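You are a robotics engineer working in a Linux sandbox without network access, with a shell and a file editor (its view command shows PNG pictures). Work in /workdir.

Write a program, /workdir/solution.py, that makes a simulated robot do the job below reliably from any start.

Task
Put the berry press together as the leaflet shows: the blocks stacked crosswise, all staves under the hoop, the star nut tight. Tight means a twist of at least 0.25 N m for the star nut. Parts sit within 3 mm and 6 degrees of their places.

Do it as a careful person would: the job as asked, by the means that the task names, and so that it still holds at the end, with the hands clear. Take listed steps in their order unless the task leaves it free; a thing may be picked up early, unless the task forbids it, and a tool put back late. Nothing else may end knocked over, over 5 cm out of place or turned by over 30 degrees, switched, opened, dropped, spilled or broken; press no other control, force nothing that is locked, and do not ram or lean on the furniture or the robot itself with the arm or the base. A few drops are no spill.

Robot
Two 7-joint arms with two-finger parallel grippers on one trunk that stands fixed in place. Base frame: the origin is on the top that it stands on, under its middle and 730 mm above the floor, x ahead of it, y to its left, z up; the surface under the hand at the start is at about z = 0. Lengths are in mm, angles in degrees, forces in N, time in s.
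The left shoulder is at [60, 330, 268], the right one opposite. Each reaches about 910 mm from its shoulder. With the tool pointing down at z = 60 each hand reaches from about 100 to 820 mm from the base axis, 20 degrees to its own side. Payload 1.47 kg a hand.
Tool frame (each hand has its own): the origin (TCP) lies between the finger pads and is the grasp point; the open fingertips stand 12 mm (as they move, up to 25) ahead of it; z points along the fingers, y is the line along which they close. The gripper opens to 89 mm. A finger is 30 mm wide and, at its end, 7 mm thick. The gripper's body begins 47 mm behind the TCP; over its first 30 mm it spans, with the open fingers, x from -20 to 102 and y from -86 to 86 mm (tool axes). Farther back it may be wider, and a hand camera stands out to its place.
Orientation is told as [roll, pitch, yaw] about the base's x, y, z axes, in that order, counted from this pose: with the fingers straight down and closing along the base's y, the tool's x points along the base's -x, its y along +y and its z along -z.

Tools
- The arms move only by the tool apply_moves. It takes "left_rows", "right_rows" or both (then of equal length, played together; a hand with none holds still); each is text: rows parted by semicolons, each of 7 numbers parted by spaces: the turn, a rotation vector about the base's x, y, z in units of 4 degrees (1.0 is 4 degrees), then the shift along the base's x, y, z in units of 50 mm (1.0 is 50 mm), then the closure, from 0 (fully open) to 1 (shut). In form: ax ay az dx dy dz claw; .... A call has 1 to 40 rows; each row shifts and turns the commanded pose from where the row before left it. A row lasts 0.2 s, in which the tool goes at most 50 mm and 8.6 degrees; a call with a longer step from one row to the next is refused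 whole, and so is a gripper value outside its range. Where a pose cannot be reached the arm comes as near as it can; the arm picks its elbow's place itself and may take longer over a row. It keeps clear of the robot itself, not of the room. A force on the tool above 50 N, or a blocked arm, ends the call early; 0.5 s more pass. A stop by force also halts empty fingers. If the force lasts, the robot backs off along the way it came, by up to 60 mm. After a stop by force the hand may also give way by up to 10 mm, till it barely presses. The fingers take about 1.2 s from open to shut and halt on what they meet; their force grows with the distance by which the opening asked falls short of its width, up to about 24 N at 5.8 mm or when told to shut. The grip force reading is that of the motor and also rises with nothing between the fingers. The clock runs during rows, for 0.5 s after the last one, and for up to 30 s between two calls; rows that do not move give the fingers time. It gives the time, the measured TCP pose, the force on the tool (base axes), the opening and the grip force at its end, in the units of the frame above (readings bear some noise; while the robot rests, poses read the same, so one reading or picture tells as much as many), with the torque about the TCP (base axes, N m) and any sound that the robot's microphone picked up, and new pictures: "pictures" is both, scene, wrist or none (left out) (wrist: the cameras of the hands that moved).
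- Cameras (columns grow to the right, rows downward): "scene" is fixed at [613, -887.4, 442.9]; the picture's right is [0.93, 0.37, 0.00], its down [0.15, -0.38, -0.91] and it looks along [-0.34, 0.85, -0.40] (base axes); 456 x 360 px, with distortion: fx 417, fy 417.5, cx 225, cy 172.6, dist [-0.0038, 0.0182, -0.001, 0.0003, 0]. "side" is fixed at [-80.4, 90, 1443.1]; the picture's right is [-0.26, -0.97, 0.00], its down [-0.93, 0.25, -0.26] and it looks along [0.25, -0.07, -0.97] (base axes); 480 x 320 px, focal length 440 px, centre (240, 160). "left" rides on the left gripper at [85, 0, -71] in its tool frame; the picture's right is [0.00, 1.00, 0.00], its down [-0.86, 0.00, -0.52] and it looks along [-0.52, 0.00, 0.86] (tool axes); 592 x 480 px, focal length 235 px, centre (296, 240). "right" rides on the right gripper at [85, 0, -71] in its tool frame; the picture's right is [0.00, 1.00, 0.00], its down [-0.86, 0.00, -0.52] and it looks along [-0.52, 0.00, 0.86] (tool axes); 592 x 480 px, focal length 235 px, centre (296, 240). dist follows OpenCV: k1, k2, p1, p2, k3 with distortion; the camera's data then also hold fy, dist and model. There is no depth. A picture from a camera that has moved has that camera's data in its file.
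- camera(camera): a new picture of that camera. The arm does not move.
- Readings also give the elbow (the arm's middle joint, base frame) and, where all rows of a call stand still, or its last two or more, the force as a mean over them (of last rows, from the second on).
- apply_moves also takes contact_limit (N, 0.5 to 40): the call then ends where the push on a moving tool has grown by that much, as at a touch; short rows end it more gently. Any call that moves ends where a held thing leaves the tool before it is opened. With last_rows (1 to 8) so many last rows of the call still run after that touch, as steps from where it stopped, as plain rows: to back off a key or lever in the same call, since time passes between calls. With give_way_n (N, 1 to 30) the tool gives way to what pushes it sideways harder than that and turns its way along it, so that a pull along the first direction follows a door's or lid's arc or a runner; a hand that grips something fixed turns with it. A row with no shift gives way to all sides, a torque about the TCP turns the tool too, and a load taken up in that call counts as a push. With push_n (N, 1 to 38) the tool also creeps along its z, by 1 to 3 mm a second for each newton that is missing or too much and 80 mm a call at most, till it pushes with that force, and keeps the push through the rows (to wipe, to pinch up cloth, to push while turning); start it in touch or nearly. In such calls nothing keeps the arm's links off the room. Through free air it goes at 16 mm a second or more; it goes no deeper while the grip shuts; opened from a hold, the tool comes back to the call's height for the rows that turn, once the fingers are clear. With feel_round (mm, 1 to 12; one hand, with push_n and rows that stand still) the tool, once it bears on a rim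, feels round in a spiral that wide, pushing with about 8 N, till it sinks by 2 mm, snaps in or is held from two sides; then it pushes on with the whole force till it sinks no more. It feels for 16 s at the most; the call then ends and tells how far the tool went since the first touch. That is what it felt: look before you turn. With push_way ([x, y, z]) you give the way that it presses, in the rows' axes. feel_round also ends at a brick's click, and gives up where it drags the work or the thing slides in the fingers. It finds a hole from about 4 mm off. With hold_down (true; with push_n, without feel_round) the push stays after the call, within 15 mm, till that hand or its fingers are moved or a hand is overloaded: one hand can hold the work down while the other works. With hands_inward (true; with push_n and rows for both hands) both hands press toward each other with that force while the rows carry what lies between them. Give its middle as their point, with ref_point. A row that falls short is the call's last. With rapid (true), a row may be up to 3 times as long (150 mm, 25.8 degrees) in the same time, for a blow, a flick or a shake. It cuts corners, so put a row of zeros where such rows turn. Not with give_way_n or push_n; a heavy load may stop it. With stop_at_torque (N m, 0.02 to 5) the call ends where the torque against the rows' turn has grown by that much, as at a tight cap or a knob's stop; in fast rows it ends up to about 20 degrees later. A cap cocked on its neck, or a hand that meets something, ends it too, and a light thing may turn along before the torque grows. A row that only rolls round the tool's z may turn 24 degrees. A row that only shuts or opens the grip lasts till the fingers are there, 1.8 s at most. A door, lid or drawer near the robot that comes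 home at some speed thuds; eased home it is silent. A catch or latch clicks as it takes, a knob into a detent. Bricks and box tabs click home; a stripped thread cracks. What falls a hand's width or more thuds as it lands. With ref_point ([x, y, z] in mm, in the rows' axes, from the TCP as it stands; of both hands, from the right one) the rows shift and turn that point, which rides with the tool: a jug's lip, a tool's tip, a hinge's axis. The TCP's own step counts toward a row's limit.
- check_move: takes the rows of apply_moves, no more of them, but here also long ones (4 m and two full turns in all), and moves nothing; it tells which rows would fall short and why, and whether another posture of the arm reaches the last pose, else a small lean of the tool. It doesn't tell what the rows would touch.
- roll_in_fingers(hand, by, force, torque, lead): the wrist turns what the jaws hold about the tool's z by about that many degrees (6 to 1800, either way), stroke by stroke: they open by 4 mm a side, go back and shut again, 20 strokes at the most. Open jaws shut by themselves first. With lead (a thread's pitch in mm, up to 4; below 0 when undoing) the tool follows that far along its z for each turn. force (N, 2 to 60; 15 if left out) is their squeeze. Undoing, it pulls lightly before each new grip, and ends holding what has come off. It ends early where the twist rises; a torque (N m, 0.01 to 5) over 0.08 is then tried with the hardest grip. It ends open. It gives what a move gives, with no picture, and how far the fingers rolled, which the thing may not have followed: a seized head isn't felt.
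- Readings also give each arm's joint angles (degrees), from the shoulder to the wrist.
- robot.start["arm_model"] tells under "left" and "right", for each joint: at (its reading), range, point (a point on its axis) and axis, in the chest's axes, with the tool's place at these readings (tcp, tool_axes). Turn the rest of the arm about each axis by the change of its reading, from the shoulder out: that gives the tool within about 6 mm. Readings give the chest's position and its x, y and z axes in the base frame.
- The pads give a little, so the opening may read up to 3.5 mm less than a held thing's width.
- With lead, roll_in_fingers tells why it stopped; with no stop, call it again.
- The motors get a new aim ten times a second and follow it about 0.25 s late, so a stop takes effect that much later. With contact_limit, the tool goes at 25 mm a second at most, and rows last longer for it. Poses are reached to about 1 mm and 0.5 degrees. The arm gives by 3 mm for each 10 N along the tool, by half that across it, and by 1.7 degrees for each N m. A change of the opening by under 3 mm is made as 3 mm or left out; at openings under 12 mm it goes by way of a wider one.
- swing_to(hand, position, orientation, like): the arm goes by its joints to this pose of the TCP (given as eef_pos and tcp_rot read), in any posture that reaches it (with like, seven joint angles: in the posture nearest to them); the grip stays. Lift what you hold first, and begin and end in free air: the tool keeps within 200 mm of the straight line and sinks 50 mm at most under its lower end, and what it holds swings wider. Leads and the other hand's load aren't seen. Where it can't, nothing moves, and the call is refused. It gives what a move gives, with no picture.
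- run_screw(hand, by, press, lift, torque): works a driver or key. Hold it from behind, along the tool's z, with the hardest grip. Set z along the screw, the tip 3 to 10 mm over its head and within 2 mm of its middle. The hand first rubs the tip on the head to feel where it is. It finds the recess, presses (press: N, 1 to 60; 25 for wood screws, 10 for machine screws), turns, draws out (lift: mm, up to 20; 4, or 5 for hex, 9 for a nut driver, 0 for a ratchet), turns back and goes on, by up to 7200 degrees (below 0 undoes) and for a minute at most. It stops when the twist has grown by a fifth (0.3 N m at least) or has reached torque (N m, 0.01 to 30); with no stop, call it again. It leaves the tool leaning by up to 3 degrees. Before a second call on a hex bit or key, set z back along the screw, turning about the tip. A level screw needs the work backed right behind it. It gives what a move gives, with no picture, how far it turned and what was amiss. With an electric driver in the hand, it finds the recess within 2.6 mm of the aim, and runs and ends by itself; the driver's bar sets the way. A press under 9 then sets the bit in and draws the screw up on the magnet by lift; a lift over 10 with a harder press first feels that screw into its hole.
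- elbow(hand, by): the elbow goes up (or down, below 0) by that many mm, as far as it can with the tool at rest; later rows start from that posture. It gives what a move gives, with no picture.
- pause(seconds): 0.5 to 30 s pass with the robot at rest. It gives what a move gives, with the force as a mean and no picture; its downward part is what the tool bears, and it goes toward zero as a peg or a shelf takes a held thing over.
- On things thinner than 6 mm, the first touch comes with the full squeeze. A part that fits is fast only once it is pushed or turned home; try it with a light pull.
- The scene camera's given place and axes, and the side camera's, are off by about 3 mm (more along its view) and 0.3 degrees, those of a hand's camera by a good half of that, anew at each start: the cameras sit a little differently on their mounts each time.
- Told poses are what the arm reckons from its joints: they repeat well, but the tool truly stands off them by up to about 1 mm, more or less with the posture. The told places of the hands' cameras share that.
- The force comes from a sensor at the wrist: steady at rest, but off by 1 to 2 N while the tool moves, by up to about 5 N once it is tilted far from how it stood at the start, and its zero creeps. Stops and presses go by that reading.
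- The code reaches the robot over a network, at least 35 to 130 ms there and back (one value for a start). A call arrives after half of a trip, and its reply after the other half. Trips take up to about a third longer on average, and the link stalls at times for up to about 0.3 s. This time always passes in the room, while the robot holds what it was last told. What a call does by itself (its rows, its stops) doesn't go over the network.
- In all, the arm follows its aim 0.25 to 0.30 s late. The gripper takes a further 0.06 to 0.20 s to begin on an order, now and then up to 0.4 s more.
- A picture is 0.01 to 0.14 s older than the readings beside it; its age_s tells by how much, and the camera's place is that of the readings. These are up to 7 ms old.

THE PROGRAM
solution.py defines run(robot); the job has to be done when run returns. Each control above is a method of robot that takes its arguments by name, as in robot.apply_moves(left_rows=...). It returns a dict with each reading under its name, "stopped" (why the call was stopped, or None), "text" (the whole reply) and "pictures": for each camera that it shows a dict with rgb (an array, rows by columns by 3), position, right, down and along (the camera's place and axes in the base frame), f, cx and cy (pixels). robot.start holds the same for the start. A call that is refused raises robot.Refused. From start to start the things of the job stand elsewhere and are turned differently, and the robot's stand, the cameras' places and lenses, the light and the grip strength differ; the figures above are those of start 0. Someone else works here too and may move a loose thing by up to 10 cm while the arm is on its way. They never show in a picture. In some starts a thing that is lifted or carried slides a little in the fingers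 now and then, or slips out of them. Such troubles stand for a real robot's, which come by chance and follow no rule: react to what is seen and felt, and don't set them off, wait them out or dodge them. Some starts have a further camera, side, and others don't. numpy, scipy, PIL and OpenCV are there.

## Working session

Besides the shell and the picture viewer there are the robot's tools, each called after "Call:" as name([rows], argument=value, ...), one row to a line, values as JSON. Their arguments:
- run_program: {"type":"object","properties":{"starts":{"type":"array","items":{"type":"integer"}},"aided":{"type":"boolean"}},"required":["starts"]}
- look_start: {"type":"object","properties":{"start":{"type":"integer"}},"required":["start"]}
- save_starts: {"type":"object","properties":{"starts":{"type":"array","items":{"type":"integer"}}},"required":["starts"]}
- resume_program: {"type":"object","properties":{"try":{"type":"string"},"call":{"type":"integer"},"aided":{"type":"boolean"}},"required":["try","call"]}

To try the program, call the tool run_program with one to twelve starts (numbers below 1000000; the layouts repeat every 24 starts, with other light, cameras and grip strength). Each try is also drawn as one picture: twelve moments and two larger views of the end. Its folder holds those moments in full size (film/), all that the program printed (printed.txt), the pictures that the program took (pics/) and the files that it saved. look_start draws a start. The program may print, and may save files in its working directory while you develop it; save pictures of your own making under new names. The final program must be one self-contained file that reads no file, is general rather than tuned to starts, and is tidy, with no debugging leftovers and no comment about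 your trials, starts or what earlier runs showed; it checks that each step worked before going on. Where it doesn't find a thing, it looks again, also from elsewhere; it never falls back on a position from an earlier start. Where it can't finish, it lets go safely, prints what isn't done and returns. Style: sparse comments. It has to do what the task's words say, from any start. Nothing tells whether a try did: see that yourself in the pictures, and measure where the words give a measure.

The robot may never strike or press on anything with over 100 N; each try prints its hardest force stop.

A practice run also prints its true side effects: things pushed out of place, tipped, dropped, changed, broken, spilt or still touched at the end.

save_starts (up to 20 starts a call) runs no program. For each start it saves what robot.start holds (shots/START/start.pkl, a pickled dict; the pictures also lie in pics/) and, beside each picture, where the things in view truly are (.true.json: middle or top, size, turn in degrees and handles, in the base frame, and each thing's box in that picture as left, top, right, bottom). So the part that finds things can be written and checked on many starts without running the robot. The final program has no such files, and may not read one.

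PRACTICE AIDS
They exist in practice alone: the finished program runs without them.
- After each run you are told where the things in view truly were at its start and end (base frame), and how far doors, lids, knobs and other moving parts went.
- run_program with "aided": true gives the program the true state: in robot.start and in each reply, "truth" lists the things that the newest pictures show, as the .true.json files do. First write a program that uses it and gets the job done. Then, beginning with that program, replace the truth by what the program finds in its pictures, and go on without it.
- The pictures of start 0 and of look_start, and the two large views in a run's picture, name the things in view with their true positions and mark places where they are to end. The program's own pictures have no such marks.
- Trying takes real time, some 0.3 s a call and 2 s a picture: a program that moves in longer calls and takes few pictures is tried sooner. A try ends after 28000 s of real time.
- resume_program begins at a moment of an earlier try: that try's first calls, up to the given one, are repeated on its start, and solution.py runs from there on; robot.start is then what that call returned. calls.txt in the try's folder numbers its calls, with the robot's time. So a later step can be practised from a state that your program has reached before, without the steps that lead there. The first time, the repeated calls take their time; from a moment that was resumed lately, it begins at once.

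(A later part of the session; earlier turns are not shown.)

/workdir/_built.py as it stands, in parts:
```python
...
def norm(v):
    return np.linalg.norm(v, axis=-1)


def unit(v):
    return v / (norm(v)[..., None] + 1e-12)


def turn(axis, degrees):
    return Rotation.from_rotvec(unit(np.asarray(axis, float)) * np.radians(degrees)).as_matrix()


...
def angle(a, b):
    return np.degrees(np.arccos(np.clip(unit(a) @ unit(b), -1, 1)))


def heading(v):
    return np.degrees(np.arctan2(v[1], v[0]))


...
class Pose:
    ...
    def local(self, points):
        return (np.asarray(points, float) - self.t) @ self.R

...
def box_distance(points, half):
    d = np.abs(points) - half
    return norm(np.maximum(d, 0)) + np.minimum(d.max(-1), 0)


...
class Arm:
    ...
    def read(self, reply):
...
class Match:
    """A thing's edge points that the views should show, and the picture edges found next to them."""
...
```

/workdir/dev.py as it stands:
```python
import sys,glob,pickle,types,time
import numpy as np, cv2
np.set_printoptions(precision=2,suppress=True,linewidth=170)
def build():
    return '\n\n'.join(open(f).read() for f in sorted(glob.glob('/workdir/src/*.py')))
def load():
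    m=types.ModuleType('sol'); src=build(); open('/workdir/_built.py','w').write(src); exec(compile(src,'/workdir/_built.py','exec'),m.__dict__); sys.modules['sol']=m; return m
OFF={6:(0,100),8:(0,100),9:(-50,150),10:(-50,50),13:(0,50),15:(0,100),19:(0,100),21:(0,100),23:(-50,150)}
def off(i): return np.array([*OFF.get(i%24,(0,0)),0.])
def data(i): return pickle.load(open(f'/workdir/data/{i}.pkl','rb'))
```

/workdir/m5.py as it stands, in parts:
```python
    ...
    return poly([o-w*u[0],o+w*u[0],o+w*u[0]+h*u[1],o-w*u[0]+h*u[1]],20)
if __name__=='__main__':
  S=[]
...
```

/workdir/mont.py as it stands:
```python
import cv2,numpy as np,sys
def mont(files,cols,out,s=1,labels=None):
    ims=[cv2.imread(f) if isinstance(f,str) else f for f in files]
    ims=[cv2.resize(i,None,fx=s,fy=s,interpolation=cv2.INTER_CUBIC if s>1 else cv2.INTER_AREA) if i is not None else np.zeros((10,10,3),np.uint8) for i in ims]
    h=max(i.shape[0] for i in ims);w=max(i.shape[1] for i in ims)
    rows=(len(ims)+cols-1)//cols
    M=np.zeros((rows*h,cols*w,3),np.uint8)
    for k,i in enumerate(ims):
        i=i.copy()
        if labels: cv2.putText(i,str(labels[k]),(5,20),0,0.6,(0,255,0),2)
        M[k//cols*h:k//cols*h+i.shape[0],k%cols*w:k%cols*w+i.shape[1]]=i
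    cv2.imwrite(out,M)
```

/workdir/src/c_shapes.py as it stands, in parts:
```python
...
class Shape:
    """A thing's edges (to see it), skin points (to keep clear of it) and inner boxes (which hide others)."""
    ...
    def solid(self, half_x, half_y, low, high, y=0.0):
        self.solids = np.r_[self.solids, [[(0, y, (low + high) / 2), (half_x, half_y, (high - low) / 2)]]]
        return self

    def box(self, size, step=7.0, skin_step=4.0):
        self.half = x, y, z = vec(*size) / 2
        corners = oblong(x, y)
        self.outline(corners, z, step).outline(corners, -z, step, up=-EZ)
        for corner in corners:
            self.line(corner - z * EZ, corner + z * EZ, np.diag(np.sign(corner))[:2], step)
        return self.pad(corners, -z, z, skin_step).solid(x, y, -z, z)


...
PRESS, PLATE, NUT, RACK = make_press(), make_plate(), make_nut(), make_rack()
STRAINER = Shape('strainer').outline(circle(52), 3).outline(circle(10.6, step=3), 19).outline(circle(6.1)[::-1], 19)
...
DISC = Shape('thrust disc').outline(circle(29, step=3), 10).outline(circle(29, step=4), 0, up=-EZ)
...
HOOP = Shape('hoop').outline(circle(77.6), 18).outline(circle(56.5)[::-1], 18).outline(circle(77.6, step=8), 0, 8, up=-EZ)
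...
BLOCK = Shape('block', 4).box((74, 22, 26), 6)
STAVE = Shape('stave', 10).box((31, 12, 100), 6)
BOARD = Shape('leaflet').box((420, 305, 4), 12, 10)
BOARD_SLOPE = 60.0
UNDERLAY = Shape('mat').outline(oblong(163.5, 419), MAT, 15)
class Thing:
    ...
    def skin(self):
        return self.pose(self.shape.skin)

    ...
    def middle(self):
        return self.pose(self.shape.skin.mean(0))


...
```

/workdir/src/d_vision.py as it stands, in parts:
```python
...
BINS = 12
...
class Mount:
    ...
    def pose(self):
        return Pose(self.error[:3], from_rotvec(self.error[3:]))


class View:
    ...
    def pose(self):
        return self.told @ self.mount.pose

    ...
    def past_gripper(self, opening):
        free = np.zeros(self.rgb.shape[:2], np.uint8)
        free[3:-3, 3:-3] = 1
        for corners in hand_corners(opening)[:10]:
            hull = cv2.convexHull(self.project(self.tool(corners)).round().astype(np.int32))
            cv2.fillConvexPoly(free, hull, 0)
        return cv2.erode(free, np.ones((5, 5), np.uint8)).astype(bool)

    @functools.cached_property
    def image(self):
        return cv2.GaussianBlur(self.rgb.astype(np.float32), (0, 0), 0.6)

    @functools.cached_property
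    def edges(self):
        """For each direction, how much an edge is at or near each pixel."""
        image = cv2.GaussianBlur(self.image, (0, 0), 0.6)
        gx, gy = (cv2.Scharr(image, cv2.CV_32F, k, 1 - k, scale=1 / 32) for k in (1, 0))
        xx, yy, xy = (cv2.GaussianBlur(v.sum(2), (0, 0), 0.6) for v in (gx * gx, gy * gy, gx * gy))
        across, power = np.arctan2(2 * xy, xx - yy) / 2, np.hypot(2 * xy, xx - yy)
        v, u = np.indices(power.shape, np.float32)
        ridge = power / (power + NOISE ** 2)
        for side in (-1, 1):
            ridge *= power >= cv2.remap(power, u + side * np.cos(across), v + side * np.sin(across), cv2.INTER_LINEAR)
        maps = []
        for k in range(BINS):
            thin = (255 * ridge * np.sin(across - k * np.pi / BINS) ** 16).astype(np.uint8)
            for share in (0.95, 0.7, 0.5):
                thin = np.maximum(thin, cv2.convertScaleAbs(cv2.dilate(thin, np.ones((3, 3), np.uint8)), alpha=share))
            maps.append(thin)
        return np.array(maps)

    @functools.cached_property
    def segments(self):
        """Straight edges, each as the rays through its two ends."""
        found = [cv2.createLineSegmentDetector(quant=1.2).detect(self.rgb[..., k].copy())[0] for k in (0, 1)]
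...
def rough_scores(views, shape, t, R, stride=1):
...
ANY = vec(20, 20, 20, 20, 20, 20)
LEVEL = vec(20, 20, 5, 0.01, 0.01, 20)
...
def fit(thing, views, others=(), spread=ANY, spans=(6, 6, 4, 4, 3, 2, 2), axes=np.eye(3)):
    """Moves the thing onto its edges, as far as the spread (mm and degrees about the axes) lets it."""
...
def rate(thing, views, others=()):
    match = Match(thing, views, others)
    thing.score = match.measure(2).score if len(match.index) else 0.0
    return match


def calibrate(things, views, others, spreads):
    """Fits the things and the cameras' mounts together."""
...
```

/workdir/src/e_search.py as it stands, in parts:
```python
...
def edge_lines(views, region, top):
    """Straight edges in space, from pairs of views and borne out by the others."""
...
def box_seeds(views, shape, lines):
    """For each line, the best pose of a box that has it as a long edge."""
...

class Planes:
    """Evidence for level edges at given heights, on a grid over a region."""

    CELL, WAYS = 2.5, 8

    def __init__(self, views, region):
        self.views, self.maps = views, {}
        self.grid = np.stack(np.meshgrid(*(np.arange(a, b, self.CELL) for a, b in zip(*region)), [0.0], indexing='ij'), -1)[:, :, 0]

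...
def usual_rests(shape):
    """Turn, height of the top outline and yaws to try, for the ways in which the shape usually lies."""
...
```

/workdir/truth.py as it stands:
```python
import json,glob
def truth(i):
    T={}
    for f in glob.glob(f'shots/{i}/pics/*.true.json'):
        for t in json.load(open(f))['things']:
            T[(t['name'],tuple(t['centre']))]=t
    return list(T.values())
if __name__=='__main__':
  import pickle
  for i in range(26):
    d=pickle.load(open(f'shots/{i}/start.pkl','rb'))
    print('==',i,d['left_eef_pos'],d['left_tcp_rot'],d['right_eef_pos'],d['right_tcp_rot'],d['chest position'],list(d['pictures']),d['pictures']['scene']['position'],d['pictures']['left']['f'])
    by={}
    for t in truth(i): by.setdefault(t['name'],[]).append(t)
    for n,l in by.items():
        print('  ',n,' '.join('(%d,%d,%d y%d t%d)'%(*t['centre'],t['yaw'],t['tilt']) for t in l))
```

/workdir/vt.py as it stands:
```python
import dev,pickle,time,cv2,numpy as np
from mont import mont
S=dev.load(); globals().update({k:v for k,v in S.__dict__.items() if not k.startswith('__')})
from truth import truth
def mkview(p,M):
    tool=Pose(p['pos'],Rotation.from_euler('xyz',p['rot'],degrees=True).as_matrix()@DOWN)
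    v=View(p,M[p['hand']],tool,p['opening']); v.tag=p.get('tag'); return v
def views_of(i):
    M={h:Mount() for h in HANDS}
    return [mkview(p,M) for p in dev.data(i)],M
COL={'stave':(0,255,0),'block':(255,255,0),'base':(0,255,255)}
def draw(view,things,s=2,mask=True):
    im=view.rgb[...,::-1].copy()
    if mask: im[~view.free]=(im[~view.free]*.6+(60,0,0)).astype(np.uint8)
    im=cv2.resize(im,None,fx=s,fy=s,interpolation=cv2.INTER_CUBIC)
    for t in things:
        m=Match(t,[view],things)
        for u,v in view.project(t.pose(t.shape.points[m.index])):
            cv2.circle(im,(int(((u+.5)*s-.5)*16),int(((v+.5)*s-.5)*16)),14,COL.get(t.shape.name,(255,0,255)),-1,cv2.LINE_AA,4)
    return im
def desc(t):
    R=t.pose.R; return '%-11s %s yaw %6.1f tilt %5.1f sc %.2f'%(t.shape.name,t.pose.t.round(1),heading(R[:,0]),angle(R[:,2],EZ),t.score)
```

```bash
cd /workdir; python - <<'EOF'
s=open('src/d_vision.py').read()
s=s.replace("""        maps = []
        for k in range(BINS):
            thin = (255 * ridge * np.sin(across - k * np.pi / BINS) ** 16).astype(np.uint8)
""","""        ridge, across = (255 * ridge).astype(np.uint8), (np.degrees(across) % 180).astype(np.uint8)
        maps = []
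        for k in range(BINS):
            agreement = 255 * np.sin(np.radians(np.arange(256) + 0.5) - k * np.pi / BINS) ** 16
            thin = cv2.multiply(ridge, cv2.LUT(across, agreement.astype(np.uint8)), scale=1 / 255)
""").replace("ridge *= power >= cv2.remap(power, u + side * np.cos(across), v + side * np.sin(across), cv2.INTER_LINEAR)","ridge *= power >= cv2.remap(power, u + side * du, v + side * dv, cv2.INTER_LINEAR)").replace("        ridge = power / (power","        du, dv = np.cos(across), np.sin(across)\n        ridge = power / (power")
s=s.replace("cv2.GaussianBlur(v.sum(2), (0, 0), 0.6)","cv2.GaussianBlur(v[..., 0] + v[..., 1] + v[..., 2], (0, 0), 0.6)")
open('src/d_vision.py','w').write(s)
s=open('src/e_search.py').read()
s=s[:s.index('class Planes:')]+'''def board_seeds(views, lines):
    seeds = []
    for start, end in lines:
        uphill = unit(end - start) * np.sign(end[2] - start[2])
        if abs(90 - angle(uphill, EZ) - BOARD_SLOPE) < 6 and norm(end - start) > 60:
            R = turn(EZ, heading(uphill) - 90) @ turn(EX, BOARD_SLOPE)
            foot = start + uphill * (3 - start[2]) / uphill[2]
            seeds += [Pose(foot + R @ (BOARD.half * (side, 1, -1)), R) for side in (-1, 1)]
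    scores = rough_scores(views, BOARD, np.array([p.t for p in seeds]), np.array([p.R for p in seeds]))
    return [Thing(BOARD, pose, score) for pose, score in zip(seeds, scores)]


'''+s[s.index('class Planes:'):]
s+='''

def overlap(a, b, depth=4.0):
    """Whether two things would have to pass through each other."""
    if UNDERLAY in (a.shape, b.shape):
        return a.shape is b.shape
    if norm(a.middle - b.middle) > a.shape.radius + b.shape.radius:
        return False
    if {a.shape, b.shape} == {RACK, STAVE} and abs(a.pose.R[2, 2] * b.pose.R[2, 2]) > 0.95:
        return False
    for first, second in ((a, b), (b, a)):
        points = second.pose.local(first.pose(first.shape.core))
        if any((box_distance(points - middle, half) < 3 - depth).any() for middle, half in second.shape.solids):
            return True
    return a.shape is b.shape and norm(a.middle - b.middle) < 9


def rests(thing):
    if thing.shape is UNDERLAY:
        return True
    return -5 < thing.pose(thing.shape.points)[:, 2].min() < 45


def alike(a, b):
    if norm(a.pose.t - b.pose.t) > 7:
        return False
    return (np.abs(np.sum(a.pose.R * b.pose.R, 0)) > 0.95).all()


class Search:
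    """Looks for things anywhere in a region that these views show."""

    def __init__(self, views, region):
        self.views, self.region = views, region
        self.planes = Planes(views, region)

    @functools.cached_property
    def lines(self):
        return edge_lines(self.views, self.region, 290)

    def seeds(self, shape):
        if shape is BOARD:
            return board_seeds(self.views, self.lines)
        seeds = [seed for R, z, yaws in usual_rests(shape) for seed in self.planes.seeds(shape, R, z, yaws, 20 * shape.count)]
        if shape in (BLOCK, STAVE):
            seeds += box_seeds(self.views, shape, self.lines[self.lines[:, :, 2].max(1) < 135])
        return seeds

    def find(self, shape, count, known):
        """The best matches, count at the most, that leave room for the known things and each other."""
        tried, found = [], []
        for seed in sorted(self.seeds(shape), key=lambda thing: -thing.score):
            if len(tried) >= 10 + 12 * count or seed.score < 0.25:
                break
            crowd = sum(norm(seed.pose.t - other.pose.t) < 20 for other in tried)
            if crowd < 4 and not any(alike(seed, other) for other in tried) and not any(overlap(seed, other, 6) for other in known):
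                tried.append(seed)
        for thing in tried:
            fit(thing, self.views, known, LEVEL if shape in (PRESS, UNDERLAY) else ANY)
        while len(found) < count:
            tried = [t for t in tried if t.score > 0.2 and rests(t) and not any(overlap(t, other) for other in found[-1:] or known)]
            for thing in tried:
                if found and norm(thing.pose.t - found[-1].pose.t) < 150:
                    rate(thing, self.views, known + found)
            best = max(tried, key=lambda thing: thing.score, default=None)
            if best is None or best.score < CONVINCING:
                break
            found.append(best)
        self.rest = tried
        return found


CONVINCING = 0.35
'''
open('src/e_search.py','w').write(s)
s=open('src/c_shapes.py').read()
s=s.replace('''    def box(self, size''','''    @functools.cached_property
    def middle(self):
        return (self.skin.min(0) + self.skin.max(0)) / 2

    @functools.cached_property
    def radius(self):
        return norm(self.skin - self.middle).max()

    @functools.cached_property
    def core(self):
        """Points a little under the skin."""
        inside = self.middle + np.clip(self.skin - self.middle, -self.inset, self.inset)
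        return inside[::1 + len(inside) // 300]

    @functools.cached_property
    def inset(self):
        return np.maximum(np.ptp(self.skin, axis=0) / 2 - 3, 0)

    def box(self, size''').replace("return self.pose(self.shape.skin.mean(0))","return self.pose(self.shape.middle)")
open('src/c_shapes.py','w').write(s)
EOF
cat > t_find.py <<'EOF'
from vt import *
import sys
NAME={'round strainer':STRAINER,'half pressing plate':PLATE,'press block':BLOCK,'red thrust disc':DISC,'basket stave':STAVE}
def compare(i,K):
    out=[]
    for t in truth(i):
        sh=NAME[t['name']]; c=np.array(t['centre']); L=[k for k in K if k.shape is sh]
        if not L: out.append('MISSING '+sh.name); continue
        k=min(L,key=lambda k:norm(k.middle-c)); e=k.middle-c; tl=angle(k.pose.R[:,2],EZ); dt=min(tl,180-tl)-min(t['tilt'],180-t['tilt'])
        if norm(e)>3.2 or abs(dt)>3: out.append('%s %s y%d t%d err %s dtilt %.1f sc %.2f'%(sh.name,c,t['yaw'],t['tilt'],e.round(1),dt,k.score))
    return out
def go(i):
    V,M=views_of(i); t0=time.time()
    SV=V[:18]
    s=Search(SV,(vec(-90,-600),vec(800,600)))
    K=s.find(PRESS,1,[]); calibrate(K,V,[],[LEVEL])
    s=Search(SV,(vec(-90,-600),vec(800,600)))
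    txt=''
    for sh in (UNDERLAY,RACK,BOARD,HOOP,STRAINER,DISC,PLATE,NUT,BLOCK,STAVE):
        f=s.find(sh,sh.count,K); K+=f
        rest=[t.score for t in s.rest if not any(overlap(t,o) for o in f)]
        txt+=' %s %d %.2f/%.2f'%(sh.name[:5],len(f),min([t.score for t in f]+[9]),max(rest+[0]))
    print(i,'%.0fs'%(time.time()-t0),txt)
    for l in compare(i,K): print('     ',l)
    pickle.dump(([(k.shape.name,k.pose.t,k.pose.R,k.score) for k in K],{h:M[h].error for h in M}),open(f'data/found{i}.pkl','wb'))
    sys.stdout.flush()
    return V,K
if __name__=='__main__':
    for i in map(int,sys.argv[1:]): go(i)
EOF
export OMP_NUM_THREADS=1 OPENBLAS_NUM_THREADS=1; (python t_find.py 0 2 4 6 8 10 > v/o1.txt 2>&1 & python t_find.py 1 3 5 7 9 11 > v/o2.txt 2>&1; wait); cat v/o1.txt v/o2.txt
```

```text
0 23s  mat 1 0.63/0.00 rack 2 0.69/0.28 leafl 1 0.83/0.44 hoop 1 0.88/0.37 strai 1 0.61/0.29 thrus 1 0.84/0.35 half  2 0.73/0.40 star  1 0.49/0.25 block 4 0.67/0.47 stave 10 0.56/0.55
      block [ 152. -274.   18.] y-5 t7 err [-0.1  0.5 -3.3] dtilt 0.3 sc 0.70
      block [ 158. -414.   18.] y37 t8 err [-0.4 -0.  -4.1] dtilt 1.1 sc 0.71
      stave [542. 160.  50.] y17 t0 err [-0.3  0.6  3.2] dtilt 1.3 sc 0.56
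      stave [434. 364.  50.] y122 t0 err [ 102.6 -115.5    1.7] dtilt 0.9 sc 0.56
2 21s  mat 1 0.62/0.00 rack 2 0.66/0.34 leafl 1 0.73/0.40 hoop 1 0.89/0.30 strai 1 0.71/0.40 thrus 1 0.65/0.33 half  2 0.80/0.37 star  1 0.55/0.24 block 4 0.64/0.63 stave 10 0.52/0.52
      block [ 32. 205.  13.] y-101 t0 err [0.5 0.1 2.6] dtilt 3.0 sc 0.64
      block [183. 102.  21.] y51 t0 err [-150.5  103.1   -5.4] dtilt 3.0 sc 0.64
      thrust disc [501. -58.  13.] y-97 t0 err [-2.3  1.6  2.5] dtilt 1.0 sc 0.65
      stave [470.  85.  58.] y-90 t0 err [101.4   8.6 -48.9] dtilt 89.9 sc 0.64
      stave [500. 176.  58.] y69 t0 err [  0.8 107.    0.3] dtilt 0.3 sc 0.53
      stave [486.   2.  58.] y158 t0 err [ 85.4  91.6 -48.9] dtilt 89.9 sc 0.64
      stave [ 569. -342.    6.] y96 t90 err [-1.2  2.8 -1.1] dtilt -0.0 sc 0.68
4 23s  mat 1 0.58/0.00 rack 2 0.73/0.32 leafl 1 0.67/0.59 hoop 1 0.89/0.36 strai 1 0.67/0.33 thrus 1 0.75/0.28 half  2 0.68/0.36 star  1 0.45/0.24 block 4 0.61/0.58 stave 10 0.51/0.51
      strainer [360. 110.  18.] y-90 t0 err [ 0.5  1.4 -4.2] dtilt 0.2 sc 0.67
      half plate [359. 351.  15.] y-9 t17 err [ 1.3  0.7 -4.8] dtilt -0.3 sc 0.68
      half plate [239. 213.  16.] y-167 t0 err [ 0.6  0.8 -3.8] dtilt 1.3 sc 0.69
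      block [223. 310.  21.] y-153 t0 err [-0.   1.6 -5.4] dtilt 3.4 sc 0.63
      block [153.  29.  11.] y99 t90 err [-0.3  0.6 -3.9] dtilt -3.2 sc 0.63
      block [156. -54.  18.] y25 t8 err [-1.6 -0.4 -3.6] dtilt -0.2 sc 0.61
      thrust disc [ 392. -262.   13.] y156 t0 err [-1.4 -1.2 -2. ] dtilt 3.7 sc 0.75
      stave [509. -31.  58.] y-120 t0 err [ 64.2 141.  -46.9] dtilt 89.7 sc 0.60
      stave [527.  50.  50.] y53 t0 err [ 46.2  60.  -38.9] dtilt 89.7 sc 0.60
      stave [578. 292.   6.] y81 t90 err [  -4.8 -182.     5.1] dtilt -0.3 sc 0.60
      stave [576. 263.  16.] y128 t90 err [  -2.8 -153.    -4.9] dtilt -0.3 sc 0.60
      stave [441. 287.  58.] y73 t0 err [ 132.2 -177.   -46.9] dtilt 89.7 sc 0.60
      stave [ 507. -233.   58.] y-32 t0 err [ -37.8 -217.7   -1.8] dtilt 1.0 sc 0.57
      stave [ 499. -141.   58.] y138 t0 err [ 74.2 251.  -46.9] dtilt 89.7 sc 0.60
6 24s  mat 1 0.65/0.00 rack 2 0.76/0.38 leafl 1 0.80/0.54 hoop 1 0.90/0.36 strai 1 0.73/0.31 thrus 1 0.75/0.23 half  2 0.73/0.38 star  1 0.45/0.24 block 4 0.62/0.52 stave 10 0.53/0.53
      strainer [360. 210.  18.] y-90 t0 err [ 1.1 -0.5 -4.2] dtilt 0.2 sc 0.73
      half plate [393. 419.  16.] y92 t0 err [ 1.1 -0.8 -5.2] dtilt 0.5 sc 0.73
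      half plate [306. 360.  16.] y-90 t0 err [ 0.9 -0.5 -5.6] dtilt 1.1 sc 0.73
      block [189. 398.  21.] y-67 t0 err [ 0.1 -0.5 -6.3] dtilt 0.0 sc 0.67
      block [148. -58.  11.] y113 t90 err [-1.1 -0.6 -3.5] dtilt -3.4 sc 0.62
      stave [498. 133.  58.] y24 t0 err [ 68.5  65.8 -45.1] dtilt 89.8 sc 0.58
      stave [335. 465.  50.] y58 t0 err [-66.1 133.9  -5.3] dtilt 88.7 sc 0.58
      stave [574. 450.   6.] y-84 t90 err [ -75.7 -103.6   10.5] dtilt -0.0 sc 0.53
      stave [580. 328.   6.] y53 t90 err [-81.7  18.4  10.5] dtilt -0.0 sc 0.53
      stave [492. -28.  58.] y-143 t0 err [160.5 167.6  -9. ] dtilt 30.2 sc 0.70
      stave [562. -84.  45.] y-26 t46 err [ 90.5 223.6   4. ] dtilt -15.8 sc 0.70
      stave [ 577. -403.    6.] y52 t90 err [-0.4  0.  -3.2] dtilt -0.3 sc 0.70
8 23s  mat 1 0.73/0.00 rack 2 0.79/0.39 leafl 1 0.88/0.39 hoop 1 0.91/0.35 strai 1 0.82/0.49 thrus 1 0.88/0.64 half  2 0.77/0.42 star  1 0.46/0.27 block 4 0.72/0.52 stave 10 0.58/0.58
      stave [484.   2.  58.] y-36 t0 err [-14.1  61.6  -0.7] dtilt 0.7 sc 0.58
      stave [543. 294.  50.] y165 t0 err [ 1.6 94.  -0.3] dtilt 0.6 sc 0.64
10 24s  mat 1 0.70/0.00 rack 2 0.81/0.42 leafl 1 0.72/0.33 hoop 1 0.92/0.36 strai 1 0.76/0.61 thrus 1 0.78/0.66 half  2 0.83/0.39 star  1 0.50/0.28 block 4 0.60/0.57 stave 10 0.58/0.57
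      stave [476. 408.  50.] y-91 t0 err [ 0.9 -0.4 -3.2] dtilt 0.6 sc 0.68
      stave [493. 275.  50.] y-118 t0 err [-15.5  84.6  -2.3] dtilt 0.6 sc 0.61
      stave [ 532. -364.    6.] y74 t90 err [ 0.5  1.1 -3.2] dtilt -1.0 sc 0.69
1 22s  mat 1 0.64/0.00 rack 2 0.71/0.36 leafl 1 0.71/0.51 hoop 1 0.90/0.38 strai 1 0.71/0.30 thrus 1 0.76/0.43 half  2 0.77/0.38 star  1 0.50/0.27 block 4 0.63/0.59 stave 10 0.55/0.55
      block [194.  94.  21.] y124 t0 err [ 0.2 -2.7 -4.3] dtilt 2.9 sc 0.63
      block [ 220. -395.   21.] y-90 t0 err [-0.8  0.9 -5.5] dtilt 0.4 sc 0.77
      thrust disc [ 390. -245.   13.] y-90 t0 err [-0.5  1.2 -4.3] dtilt 0.2 sc 0.76
      stave [494. -51.  58.] y4 t0 err [ 62.9 163.4 -48.7] dtilt 85.7 sc 0.56
      stave [569. 165.  16.] y-179 t90 err [-12.1 -52.6  -6.7] dtilt -4.3 sc 0.56
      stave [542. 208.  50.] y178 t0 err [ 14.9 -95.6 -40.7] dtilt 85.7 sc 0.56
      stave [ 470. -235.   58.] y-90 t0 err [-0.7  0.8 -3.9] dtilt 0.7 sc 0.55
      stave [ 464. -182.   58.] y119 t0 err [  5.3 -52.2  -3.9] dtilt 0.7 sc 0.55
      stave [ 508. -369.   58.] y46 t0 err [ 0.4  1.4 -4.9] dtilt 0.6 sc 0.59
3 23s  mat 1 0.63/0.00 rack 2 0.71/0.30 leafl 1 0.80/0.38 hoop 1 0.88/0.39 strai 1 0.67/0.31 thrus 1 0.75/0.33 half  2 0.68/0.41 star  0 9.00/0.27 block 4 0.55/0.52 stave 10 0.54/0.53
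      half plate [391. 260.  16.] y-90 t0 err [-1.9 -0.9 -3.1] dtilt 0.7 sc 0.69
      half plate [291. 264.  16.] y80 t0 err [-1.7 -0.4 -3. ] dtilt 0.4 sc 0.68
      stave [506. -66.  58.] y36 t0 err [  12.8 -139.5   -8.6] dtilt 0.6 sc 0.56
      stave [541. 239.  50.] y11 t0 err [-1.1 -1.  -3.8] dtilt 0.2 sc 0.57
      stave [538. 353.  50.] y125 t0 err [  2.6 -65.7  -4.8] dtilt 0.4 sc 0.56
      stave [542. 289.  50.] y45 t0 err [-1.4 -1.7 -4.8] dtilt 0.4 sc 0.56
      stave [ 532. -130.   50.] y-88 t0 err [-13.2 -75.5  -0.6] dtilt 0.6 sc 0.56
5 24s  mat 1 0.65/0.00 rack 2 0.65/0.32 leafl 1 0.68/0.43 hoop 1 0.79/0.39 strai 1 0.68/0.56 thrus 1 0.71/0.26 half  2 0.76/0.37 star  1 0.43/0.24 block 4 0.55/0.51 stave 10 0.54/0.53
      strainer [338. 114.  18.] y-61 t0 err [ 0.9  2.9 -4.4] dtilt 0.3 sc 0.68
      half plate [400. 353.  15.] y-41 t12 err [ 0.8  3.2 -2.9] dtilt -0.2 sc 0.76
      half plate [306. 260.  16.] y-90 t0 err [ 1.   3.3 -3.1] dtilt 0.7 sc 0.78
      block [207. 294.  21.] y-64 t0 err [-0.   3.5 -3.7] dtilt 0.5 sc 0.67
      block [100.  91.  13.] y12 t0 err [-1.   2.3 -4.2] dtilt 1.9 sc 0.66
      block [ 166. -235.   19.] y-167 t9 err [  30.6 -158.4   -1.3] dtilt -0.7 sc 0.55
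      block [ 220. -395.   21.] y-90 t0 err [ 0.6  0.2 -4.2] dtilt 0.7 sc 0.72
      thrust disc [ 390. -245.   13.] y-90 t0 err [ 0.5 -0.  -3.8] dtilt 4.4 sc 0.71
      stave [ 536. -134.   50.] y-74 t0 err [ 97.1 105.1  -3.5] dtilt 30.1 sc 0.71
      stave [479. -64.  58.] y-157 t0 err [154.1  35.1 -11.5] dtilt 30.1 sc 0.71
      stave [533. 149.  50.] y82 t0 err [ 1.7  3.7 -3. ] dtilt 0.4 sc 0.58
      stave [430. 243.  58.] y46 t0 err [ 1.   3.9 -2.2] dtilt 0.3 sc 0.54
      stave [574. 228.  16.] y-2 t90 err [ 1.2  4.5 -4.5] dtilt -0.2 sc 0.62
      stave [ 529. -195.   50.] y-135 t0 err [ 101.5 -140.7   29.1] dtilt 29.9 sc 0.57
      stave [ 470. -289.   58.] y-90 t0 err [160.5 -46.7  21.1] dtilt 29.9 sc 0.57
      stave [ 470. -343.   58.] y-90 t0 err [ -24.4 -131.2   -2.1] dtilt 0.9 sc 0.57
7 23s  mat 1 0.58/0.00 rack 2 0.75/0.00 leafl 1 0.66/0.36 hoop 1 0.93/0.33 strai 1 0.67/0.31 thrus 1 0.81/0.34 half  2 0.72/0.42 star  1 0.54/0.25 block 4 0.65/0.52 stave 10 0.56/0.54
      half plate [389. 347.  16.] y2 t0 err [1.6 1.4 3.9] dtilt 0.4 sc 0.72
      half plate [281. 264.  16.] y-83 t0 err [1.1 1.2 3.6] dtilt 2.7 sc 0.74
      stave [465. -26.  58.] y-126 t0 err [ 93.  -78.5 -33.8] dtilt 71.4 sc 0.59
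      stave [494.  32.  58.] y-145 t0 err [111.2 -40.9 -52.5] dtilt 89.8 sc 0.84
      stave [507. 194.  58.] y76 t0 err [ 0.6 90.2  2.9] dtilt 1.1 sc 0.57
      stave [506. 282.  58.] y104 t0 err [1.6 2.2 2.9] dtilt 1.1 sc 0.57
      stave [391. 230.  58.] y-91 t0 err [116.6  54.2   2.9] dtilt 1.1 sc 0.57
      stave [472. -68.  58.] y173 t0 err [ 86.  -36.5 -33.8] dtilt 71.4 sc 0.59
9 23s  mat 1 0.58/0.00 rack 2 0.66/0.37 leafl 1 0.69/0.57 hoop 1 0.84/0.34 strai 1 0.67/0.39 thrus 1 0.69/0.28 half  2 0.64/0.39 star  1 0.49/0.27 block 4 0.64/0.55 stave 10 0.56/0.54
      strainer [310. 260.  18.] y-90 t0 err [-2.   1.3  3.1] dtilt 1.8 sc 0.67
      half plate [341. 410.  16.] y-90 t0 err [-3.1  1.7  4.2] dtilt 0.3 sc 0.64
      half plate [226. 481.  16.] y-153 t0 err [-2.1  1.3  5.7] dtilt 1.1 sc 0.76
      block [109. 431.  18.] y-122 t9 err [-1.7  0.7  4.7] dtilt -0.7 sc 0.65
      block [ 99. 213.  17.] y38 t7 err [  8.3 218.7   5.7] dtilt 1.3 sc 0.65
      block [ 163. -196.   21.] y-1 t0 err [ 1.2 -3.6 -3.5] dtilt 7.0 sc 0.64
      block [   1. -216.   13.] y-116 t0 err [ 1.  -3.3 -2.5] dtilt 1.9 sc 0.64
      thrust disc [320. -80.  13.] y160 t0 err [ 1.3 -2.1 -2.1] dtilt 1.4 sc 0.69
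      stave [480. 287.  50.] y-106 t0 err [-31.5  90.    9.3] dtilt 0.6 sc 0.58
      stave [393. 244.  58.] y-95 t0 err [ 55.5 133.    1.3] dtilt 0.6 sc 0.58
      stave [452. 373.  58.] y120 t0 err [-3.5  4.   1.3] dtilt 0.6 sc 0.58
      stave [328. 513.  50.] y80 t0 err [49.5  2.3  2.5] dtilt 1.3 sc 0.56
      stave [382. 512.  50.] y10 t0 err [-4.5  3.3  2.5] dtilt 1.3 sc 0.56
      stave [457.  85.  58.] y-22 t0 err [ 87.6  14.1 -11.1] dtilt 30.4 sc 0.69
      stave [428.  41.  58.] y135 t0 err [116.6  58.1 -11.1] dtilt 30.4 sc 0.69
      stave [ 420. -193.   58.] y-90 t0 err [ 1.8 -1.5 -2.3] dtilt 0.7 sc 0.57
11 24s  mat 1 0.55/0.00 rack 2 0.65/0.26 leafl 1 0.64/0.45 hoop 1 0.82/0.37 strai 1 0.64/0.30 thrus 1 0.83/0.30 half  2 0.69/0.37 star  1 0.51/0.26 block 4 0.51/0.51 stave 10 0.48/0.48
      half plate [388. 231.  16.] y3 t0 err [ 1.2 -1.  -2.9] dtilt 2.0 sc 0.69
      half plate [297. 318.  16.] y175 t0 err [ 0.9 -0.6 -3.3] dtilt 1.4 sc 0.75
      block [163.  43.  19.] y-149 t9 err [-31.9 175.5  -5.8] dtilt -7.1 sc 0.54
      block [ 200. -211.   21.] y-158 t0 err [-0.4  1.1 -0.9] dtilt 5.2 sc 0.62
      block [ 191. -396.   21.] y-21 t0 err [-0.7  1.7 -2.9] dtilt 1.7 sc 0.73
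      stave [533.  26.  50.] y-110 t0 err [-40.2 -73.1   8.1] dtilt 0.2 sc 0.50
      stave [470. 139.  58.] y-90 t0 err [ 71.6  95.4 -10.4] dtilt 1.3 sc 0.48
      stave [534. 187.  50.] y74 t0 err [ 7.6 47.4 -2.4] dtilt 1.3 sc 0.48
      stave [ 470. -343.   58.] y-90 t0 err [ 0.2  3.2 -2.3] dtilt 1.0 sc 0.57
```

```bash
cd /workdir; python - <<'EOF'
s=open('src/e_search.py').read()
s=s.replace("""    if thing.shape is UNDERLAY:
        return True
    return -5 < thing.pose(thing.shape.points)[:, 2].min() < 45""","""    return thing.shape is UNDERLAY or -5 < thing.skin[:, 2].min() < 45""")
open('src/e_search.py','w').write(s)
s=open('src/c_shapes.py').read()
s=s.replace("BOARD = Shape('leaflet').box((420, 305, 4), 12, 10)","BOARD = Shape('leaflet').box((420, 305, 4), 12, 10).solid(210, 150, -80, 1)")
open('src/c_shapes.py','w').write(s)
s=open('t_find.py').read()
s=s.replace("        if norm(e)>3.2 or abs(dt)>3:","        if norm(e)>15: out.append('MISSING %s %s t%d'%(sh.name,c,t['tilt']))\n        elif norm(e)>3.5 or abs(dt)>4:")
open('t_find.py','w').write(s)
EOF
cat > par.sh <<'EOF'
export OMP_NUM_THREADS=1 OPENBLAS_NUM_THREADS=1
p=$1; shift; a=(); b=(); k=0
for x in "$@"; do if (( k%2 )); then b+=($x); else a+=($x); fi; k=$((k+1)); done
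python $p ${a[@]} > v/o1.txt 2>&1 & python $p ${b[@]} > v/o2.txt 2>&1; wait; cat v/o1.txt v/o2.txt
EOF
bash par.sh t_find.py 0 1 2 3 4 5 6 7 8 9 10 11
```

```text
0 22s  mat 1 0.73/0.00 rack 2 0.77/0.28 leafl 1 0.74/0.35 hoop 1 0.90/0.34 strai 1 0.74/0.32 thrus 1 0.91/0.33 half  2 0.77/0.41 star  1 0.51/0.24 block 4 0.69/0.47 stave 10 0.57/0.56
      MISSING stave [434. 364.  50.] t0
2 20s  mat 1 0.67/0.00 rack 2 0.74/0.34 leafl 1 0.79/0.34 hoop 1 0.90/0.28 strai 1 0.75/0.39 thrus 1 0.72/0.33 half  2 0.80/0.38 star  1 0.54/0.00 block 4 0.68/0.50 stave 10 0.53/0.53
      MISSING stave [500. 176.  58.] t0
      MISSING stave [501. 283.  58.] t0
      MISSING stave [417. 356.  50.] t0
      MISSING stave [486.   2.  58.] t0
4 22s  mat 1 0.66/0.00 rack 2 0.75/0.00 leafl 1 0.82/0.37 hoop 1 0.91/0.30 strai 1 0.79/0.33 thrus 1 0.89/0.33 half  2 0.67/0.36 star  1 0.49/0.00 block 4 0.59/0.53 stave 10 0.56/0.55
      block [223. 310.  21.] y-153 t0 err [-0.8  0.7 -1.4] dtilt 4.2 sc 0.59
      MISSING stave [441. 287.  58.] t0
      MISSING stave [ 507. -233.   58.] t0
      MISSING stave [ 499. -141.   58.] t0
      MISSING stave [ 492. -504.   50.] t0
6 22s  mat 1 0.69/0.00 rack 2 0.82/0.38 leafl 1 0.78/0.29 hoop 1 0.90/0.30 strai 1 0.80/0.28 thrus 1 0.86/0.34 half  2 0.71/0.38 star  1 0.45/0.00 block 4 0.66/0.45 stave 10 0.52/0.52
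      MISSING stave [580. 328.   6.] t90
      MISSING stave [492. -28.  58.] t0
8 23s  mat 1 0.73/0.00 rack 2 0.80/0.38 leafl 1 0.88/0.38 hoop 1 0.92/0.31 strai 1 0.85/0.33 thrus 1 0.92/0.33 half  2 0.77/0.41 star  1 0.46/0.00 block 4 0.72/0.50 stave 10 0.57/0.57
      MISSING stave [470.  62.  58.] t0
      MISSING stave [484.   2.  58.] t0
10 23s  mat 1 0.82/0.00 rack 2 0.87/0.42 leafl 1 0.81/0.35 hoop 1 0.91/0.27 strai 1 0.83/0.34 thrus 1 0.90/0.32 half  2 0.83/0.50 star  1 0.49/0.26 block 4 0.63/0.59 stave 10 0.59/0.59
      MISSING stave [493. 275.  50.] t0
1 22s  mat 1 0.79/0.00 rack 2 0.73/0.34 leafl 1 0.87/0.38 hoop 1 0.94/0.31 strai 1 0.79/0.32 thrus 1 0.90/0.33 half  2 0.84/0.39 star  1 0.50/0.24 block 4 0.74/0.60 stave 10 0.59/0.57
      MISSING stave [494. -51.  58.] t0
      MISSING stave [ 470. -235.   58.] t0
      MISSING stave [ 464. -182.   58.] t0
3 22s  mat 1 0.82/0.00 rack 2 0.86/0.27 leafl 1 0.82/0.43 hoop 1 0.92/0.34 strai 1 0.79/0.34 thrus 1 0.87/0.37 half  2 0.85/0.42 star  0 9.00/0.25 block 4 0.68/0.54 stave 10 0.58/0.57
5 23s  mat 1 0.78/0.00 rack 2 0.74/0.29 leafl 1 0.81/0.37 hoop 1 0.92/0.34 strai 1 0.75/0.33 thrus 1 0.91/0.34 half  2 0.70/0.41 star  1 0.50/0.22 block 4 0.65/0.59 stave 10 0.55/0.55
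      MISSING stave [479. -64.  58.] t0
      MISSING stave [430. 243.  58.] t0
      MISSING stave [ 470. -343.   58.] t0
7 23s  mat 1 0.71/0.00 rack 2 0.86/0.00 leafl 1 0.76/0.37 hoop 1 0.93/0.32 strai 1 0.80/0.43 thrus 1 0.91/0.31 half  2 0.77/0.42 star  1 0.55/0.00 block 4 0.71/0.56 stave 10 0.57/0.57
      MISSING stave [465. -26.  58.] t0
      MISSING stave [507. 194.  58.] t0
      MISSING stave [391. 230.  58.] t0
9 23s  mat 1 0.70/0.00 rack 2 0.79/0.40 leafl 1 0.76/0.41 hoop 1 0.87/0.36 strai 1 0.80/0.38 thrus 1 0.87/0.38 half  2 0.73/0.40 star  1 0.47/0.25 block 4 0.61/0.57 stave 10 0.54/0.53
      half plate [226. 481.  16.] y-153 t0 err [-0.3 -0.5  5.1] dtilt 0.4 sc 0.79
      MISSING stave [328. 513.  50.] t0
11 24s  mat 1 0.74/0.00 rack 2 0.77/0.32 leafl 1 0.79/0.35 hoop 1 0.92/0.29 strai 1 0.80/0.36 thrus 1 0.90/0.31 half  2 0.75/0.37 star  1 0.52/0.00 block 4 0.66/0.51 stave 10 0.57/0.55
      MISSING stave [542. 235.  50.] t0
      MISSING stave [534. 187.  50.] t0
      stave [ 561. -264.   11.] y-84 t84 err [ 0.3 -4.3  1.7] dtilt -0.1 sc 0.62
```

```bash
cd /workdir; cat >> vt.py <<'EOF'
SH={s.name:s for s in (PRESS,UNDERLAY,RACK,BOARD,HOOP,STRAINER,DISC,PLATE,NUT,BLOCK,STAVE)}
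def found(i):
    V,M=views_of(i); L,E=pickle.load(open(f'/workdir/data/found{i}.pkl','rb'))
    for h in M: M[h].error=E[h]
    return V,[Thing(SH[n],Pose(t,R),s) for n,t,R,s in L]
EOF
python - <<'EOF'
from vt import *
V,K=found(4)
for k in K:
    if k.shape is STAVE: print(desc(k),'cov %.1f'%Match(k,V[:18],K).coverage)
mont([draw(V[k],K)[:700] for k in (12,13)],1,'v/a.png')
EOF
```

```text
stave       [799.6 467.6  34.1] yaw   -8.8 tilt  94.0 sc 0.71 cov 0.1
stave       [576.3 265.2  14. ] yaw  -96.8 tilt  89.4 sc 0.67 cov 3.8
stave       [767.2 468.5  58.7] yaw   -0.7 tilt  89.3 sc 0.63 cov 0.7
stave       [585.9 575.6  43.3] yaw   92.7 tilt  91.3 sc 0.62 cov 2.1
stave       [ 468.8 -449.8   56. ] yaw   90.3 tilt   0.8 sc 0.59 cov 2.3
stave       [578.4 292.7   4.2] yaw   81.3 tilt  89.9 sc 0.59 cov 3.5
stave       [ 588.5 -607.    12.2] yaw  -87.9 tilt  89.3 sc 0.56 cov 2.0
stave       [508.8 -29.2  56.3] yaw   62.7 tilt   0.9 sc 0.56 cov 5.8
stave       [526.8  51.3  49. ] yaw   55.3 tilt   0.8 sc 0.56 cov 5.5
stave       [ 486.9 -608.5   12.5] yaw  -89.7 tilt  90.2 sc 0.56 cov 2.1
```

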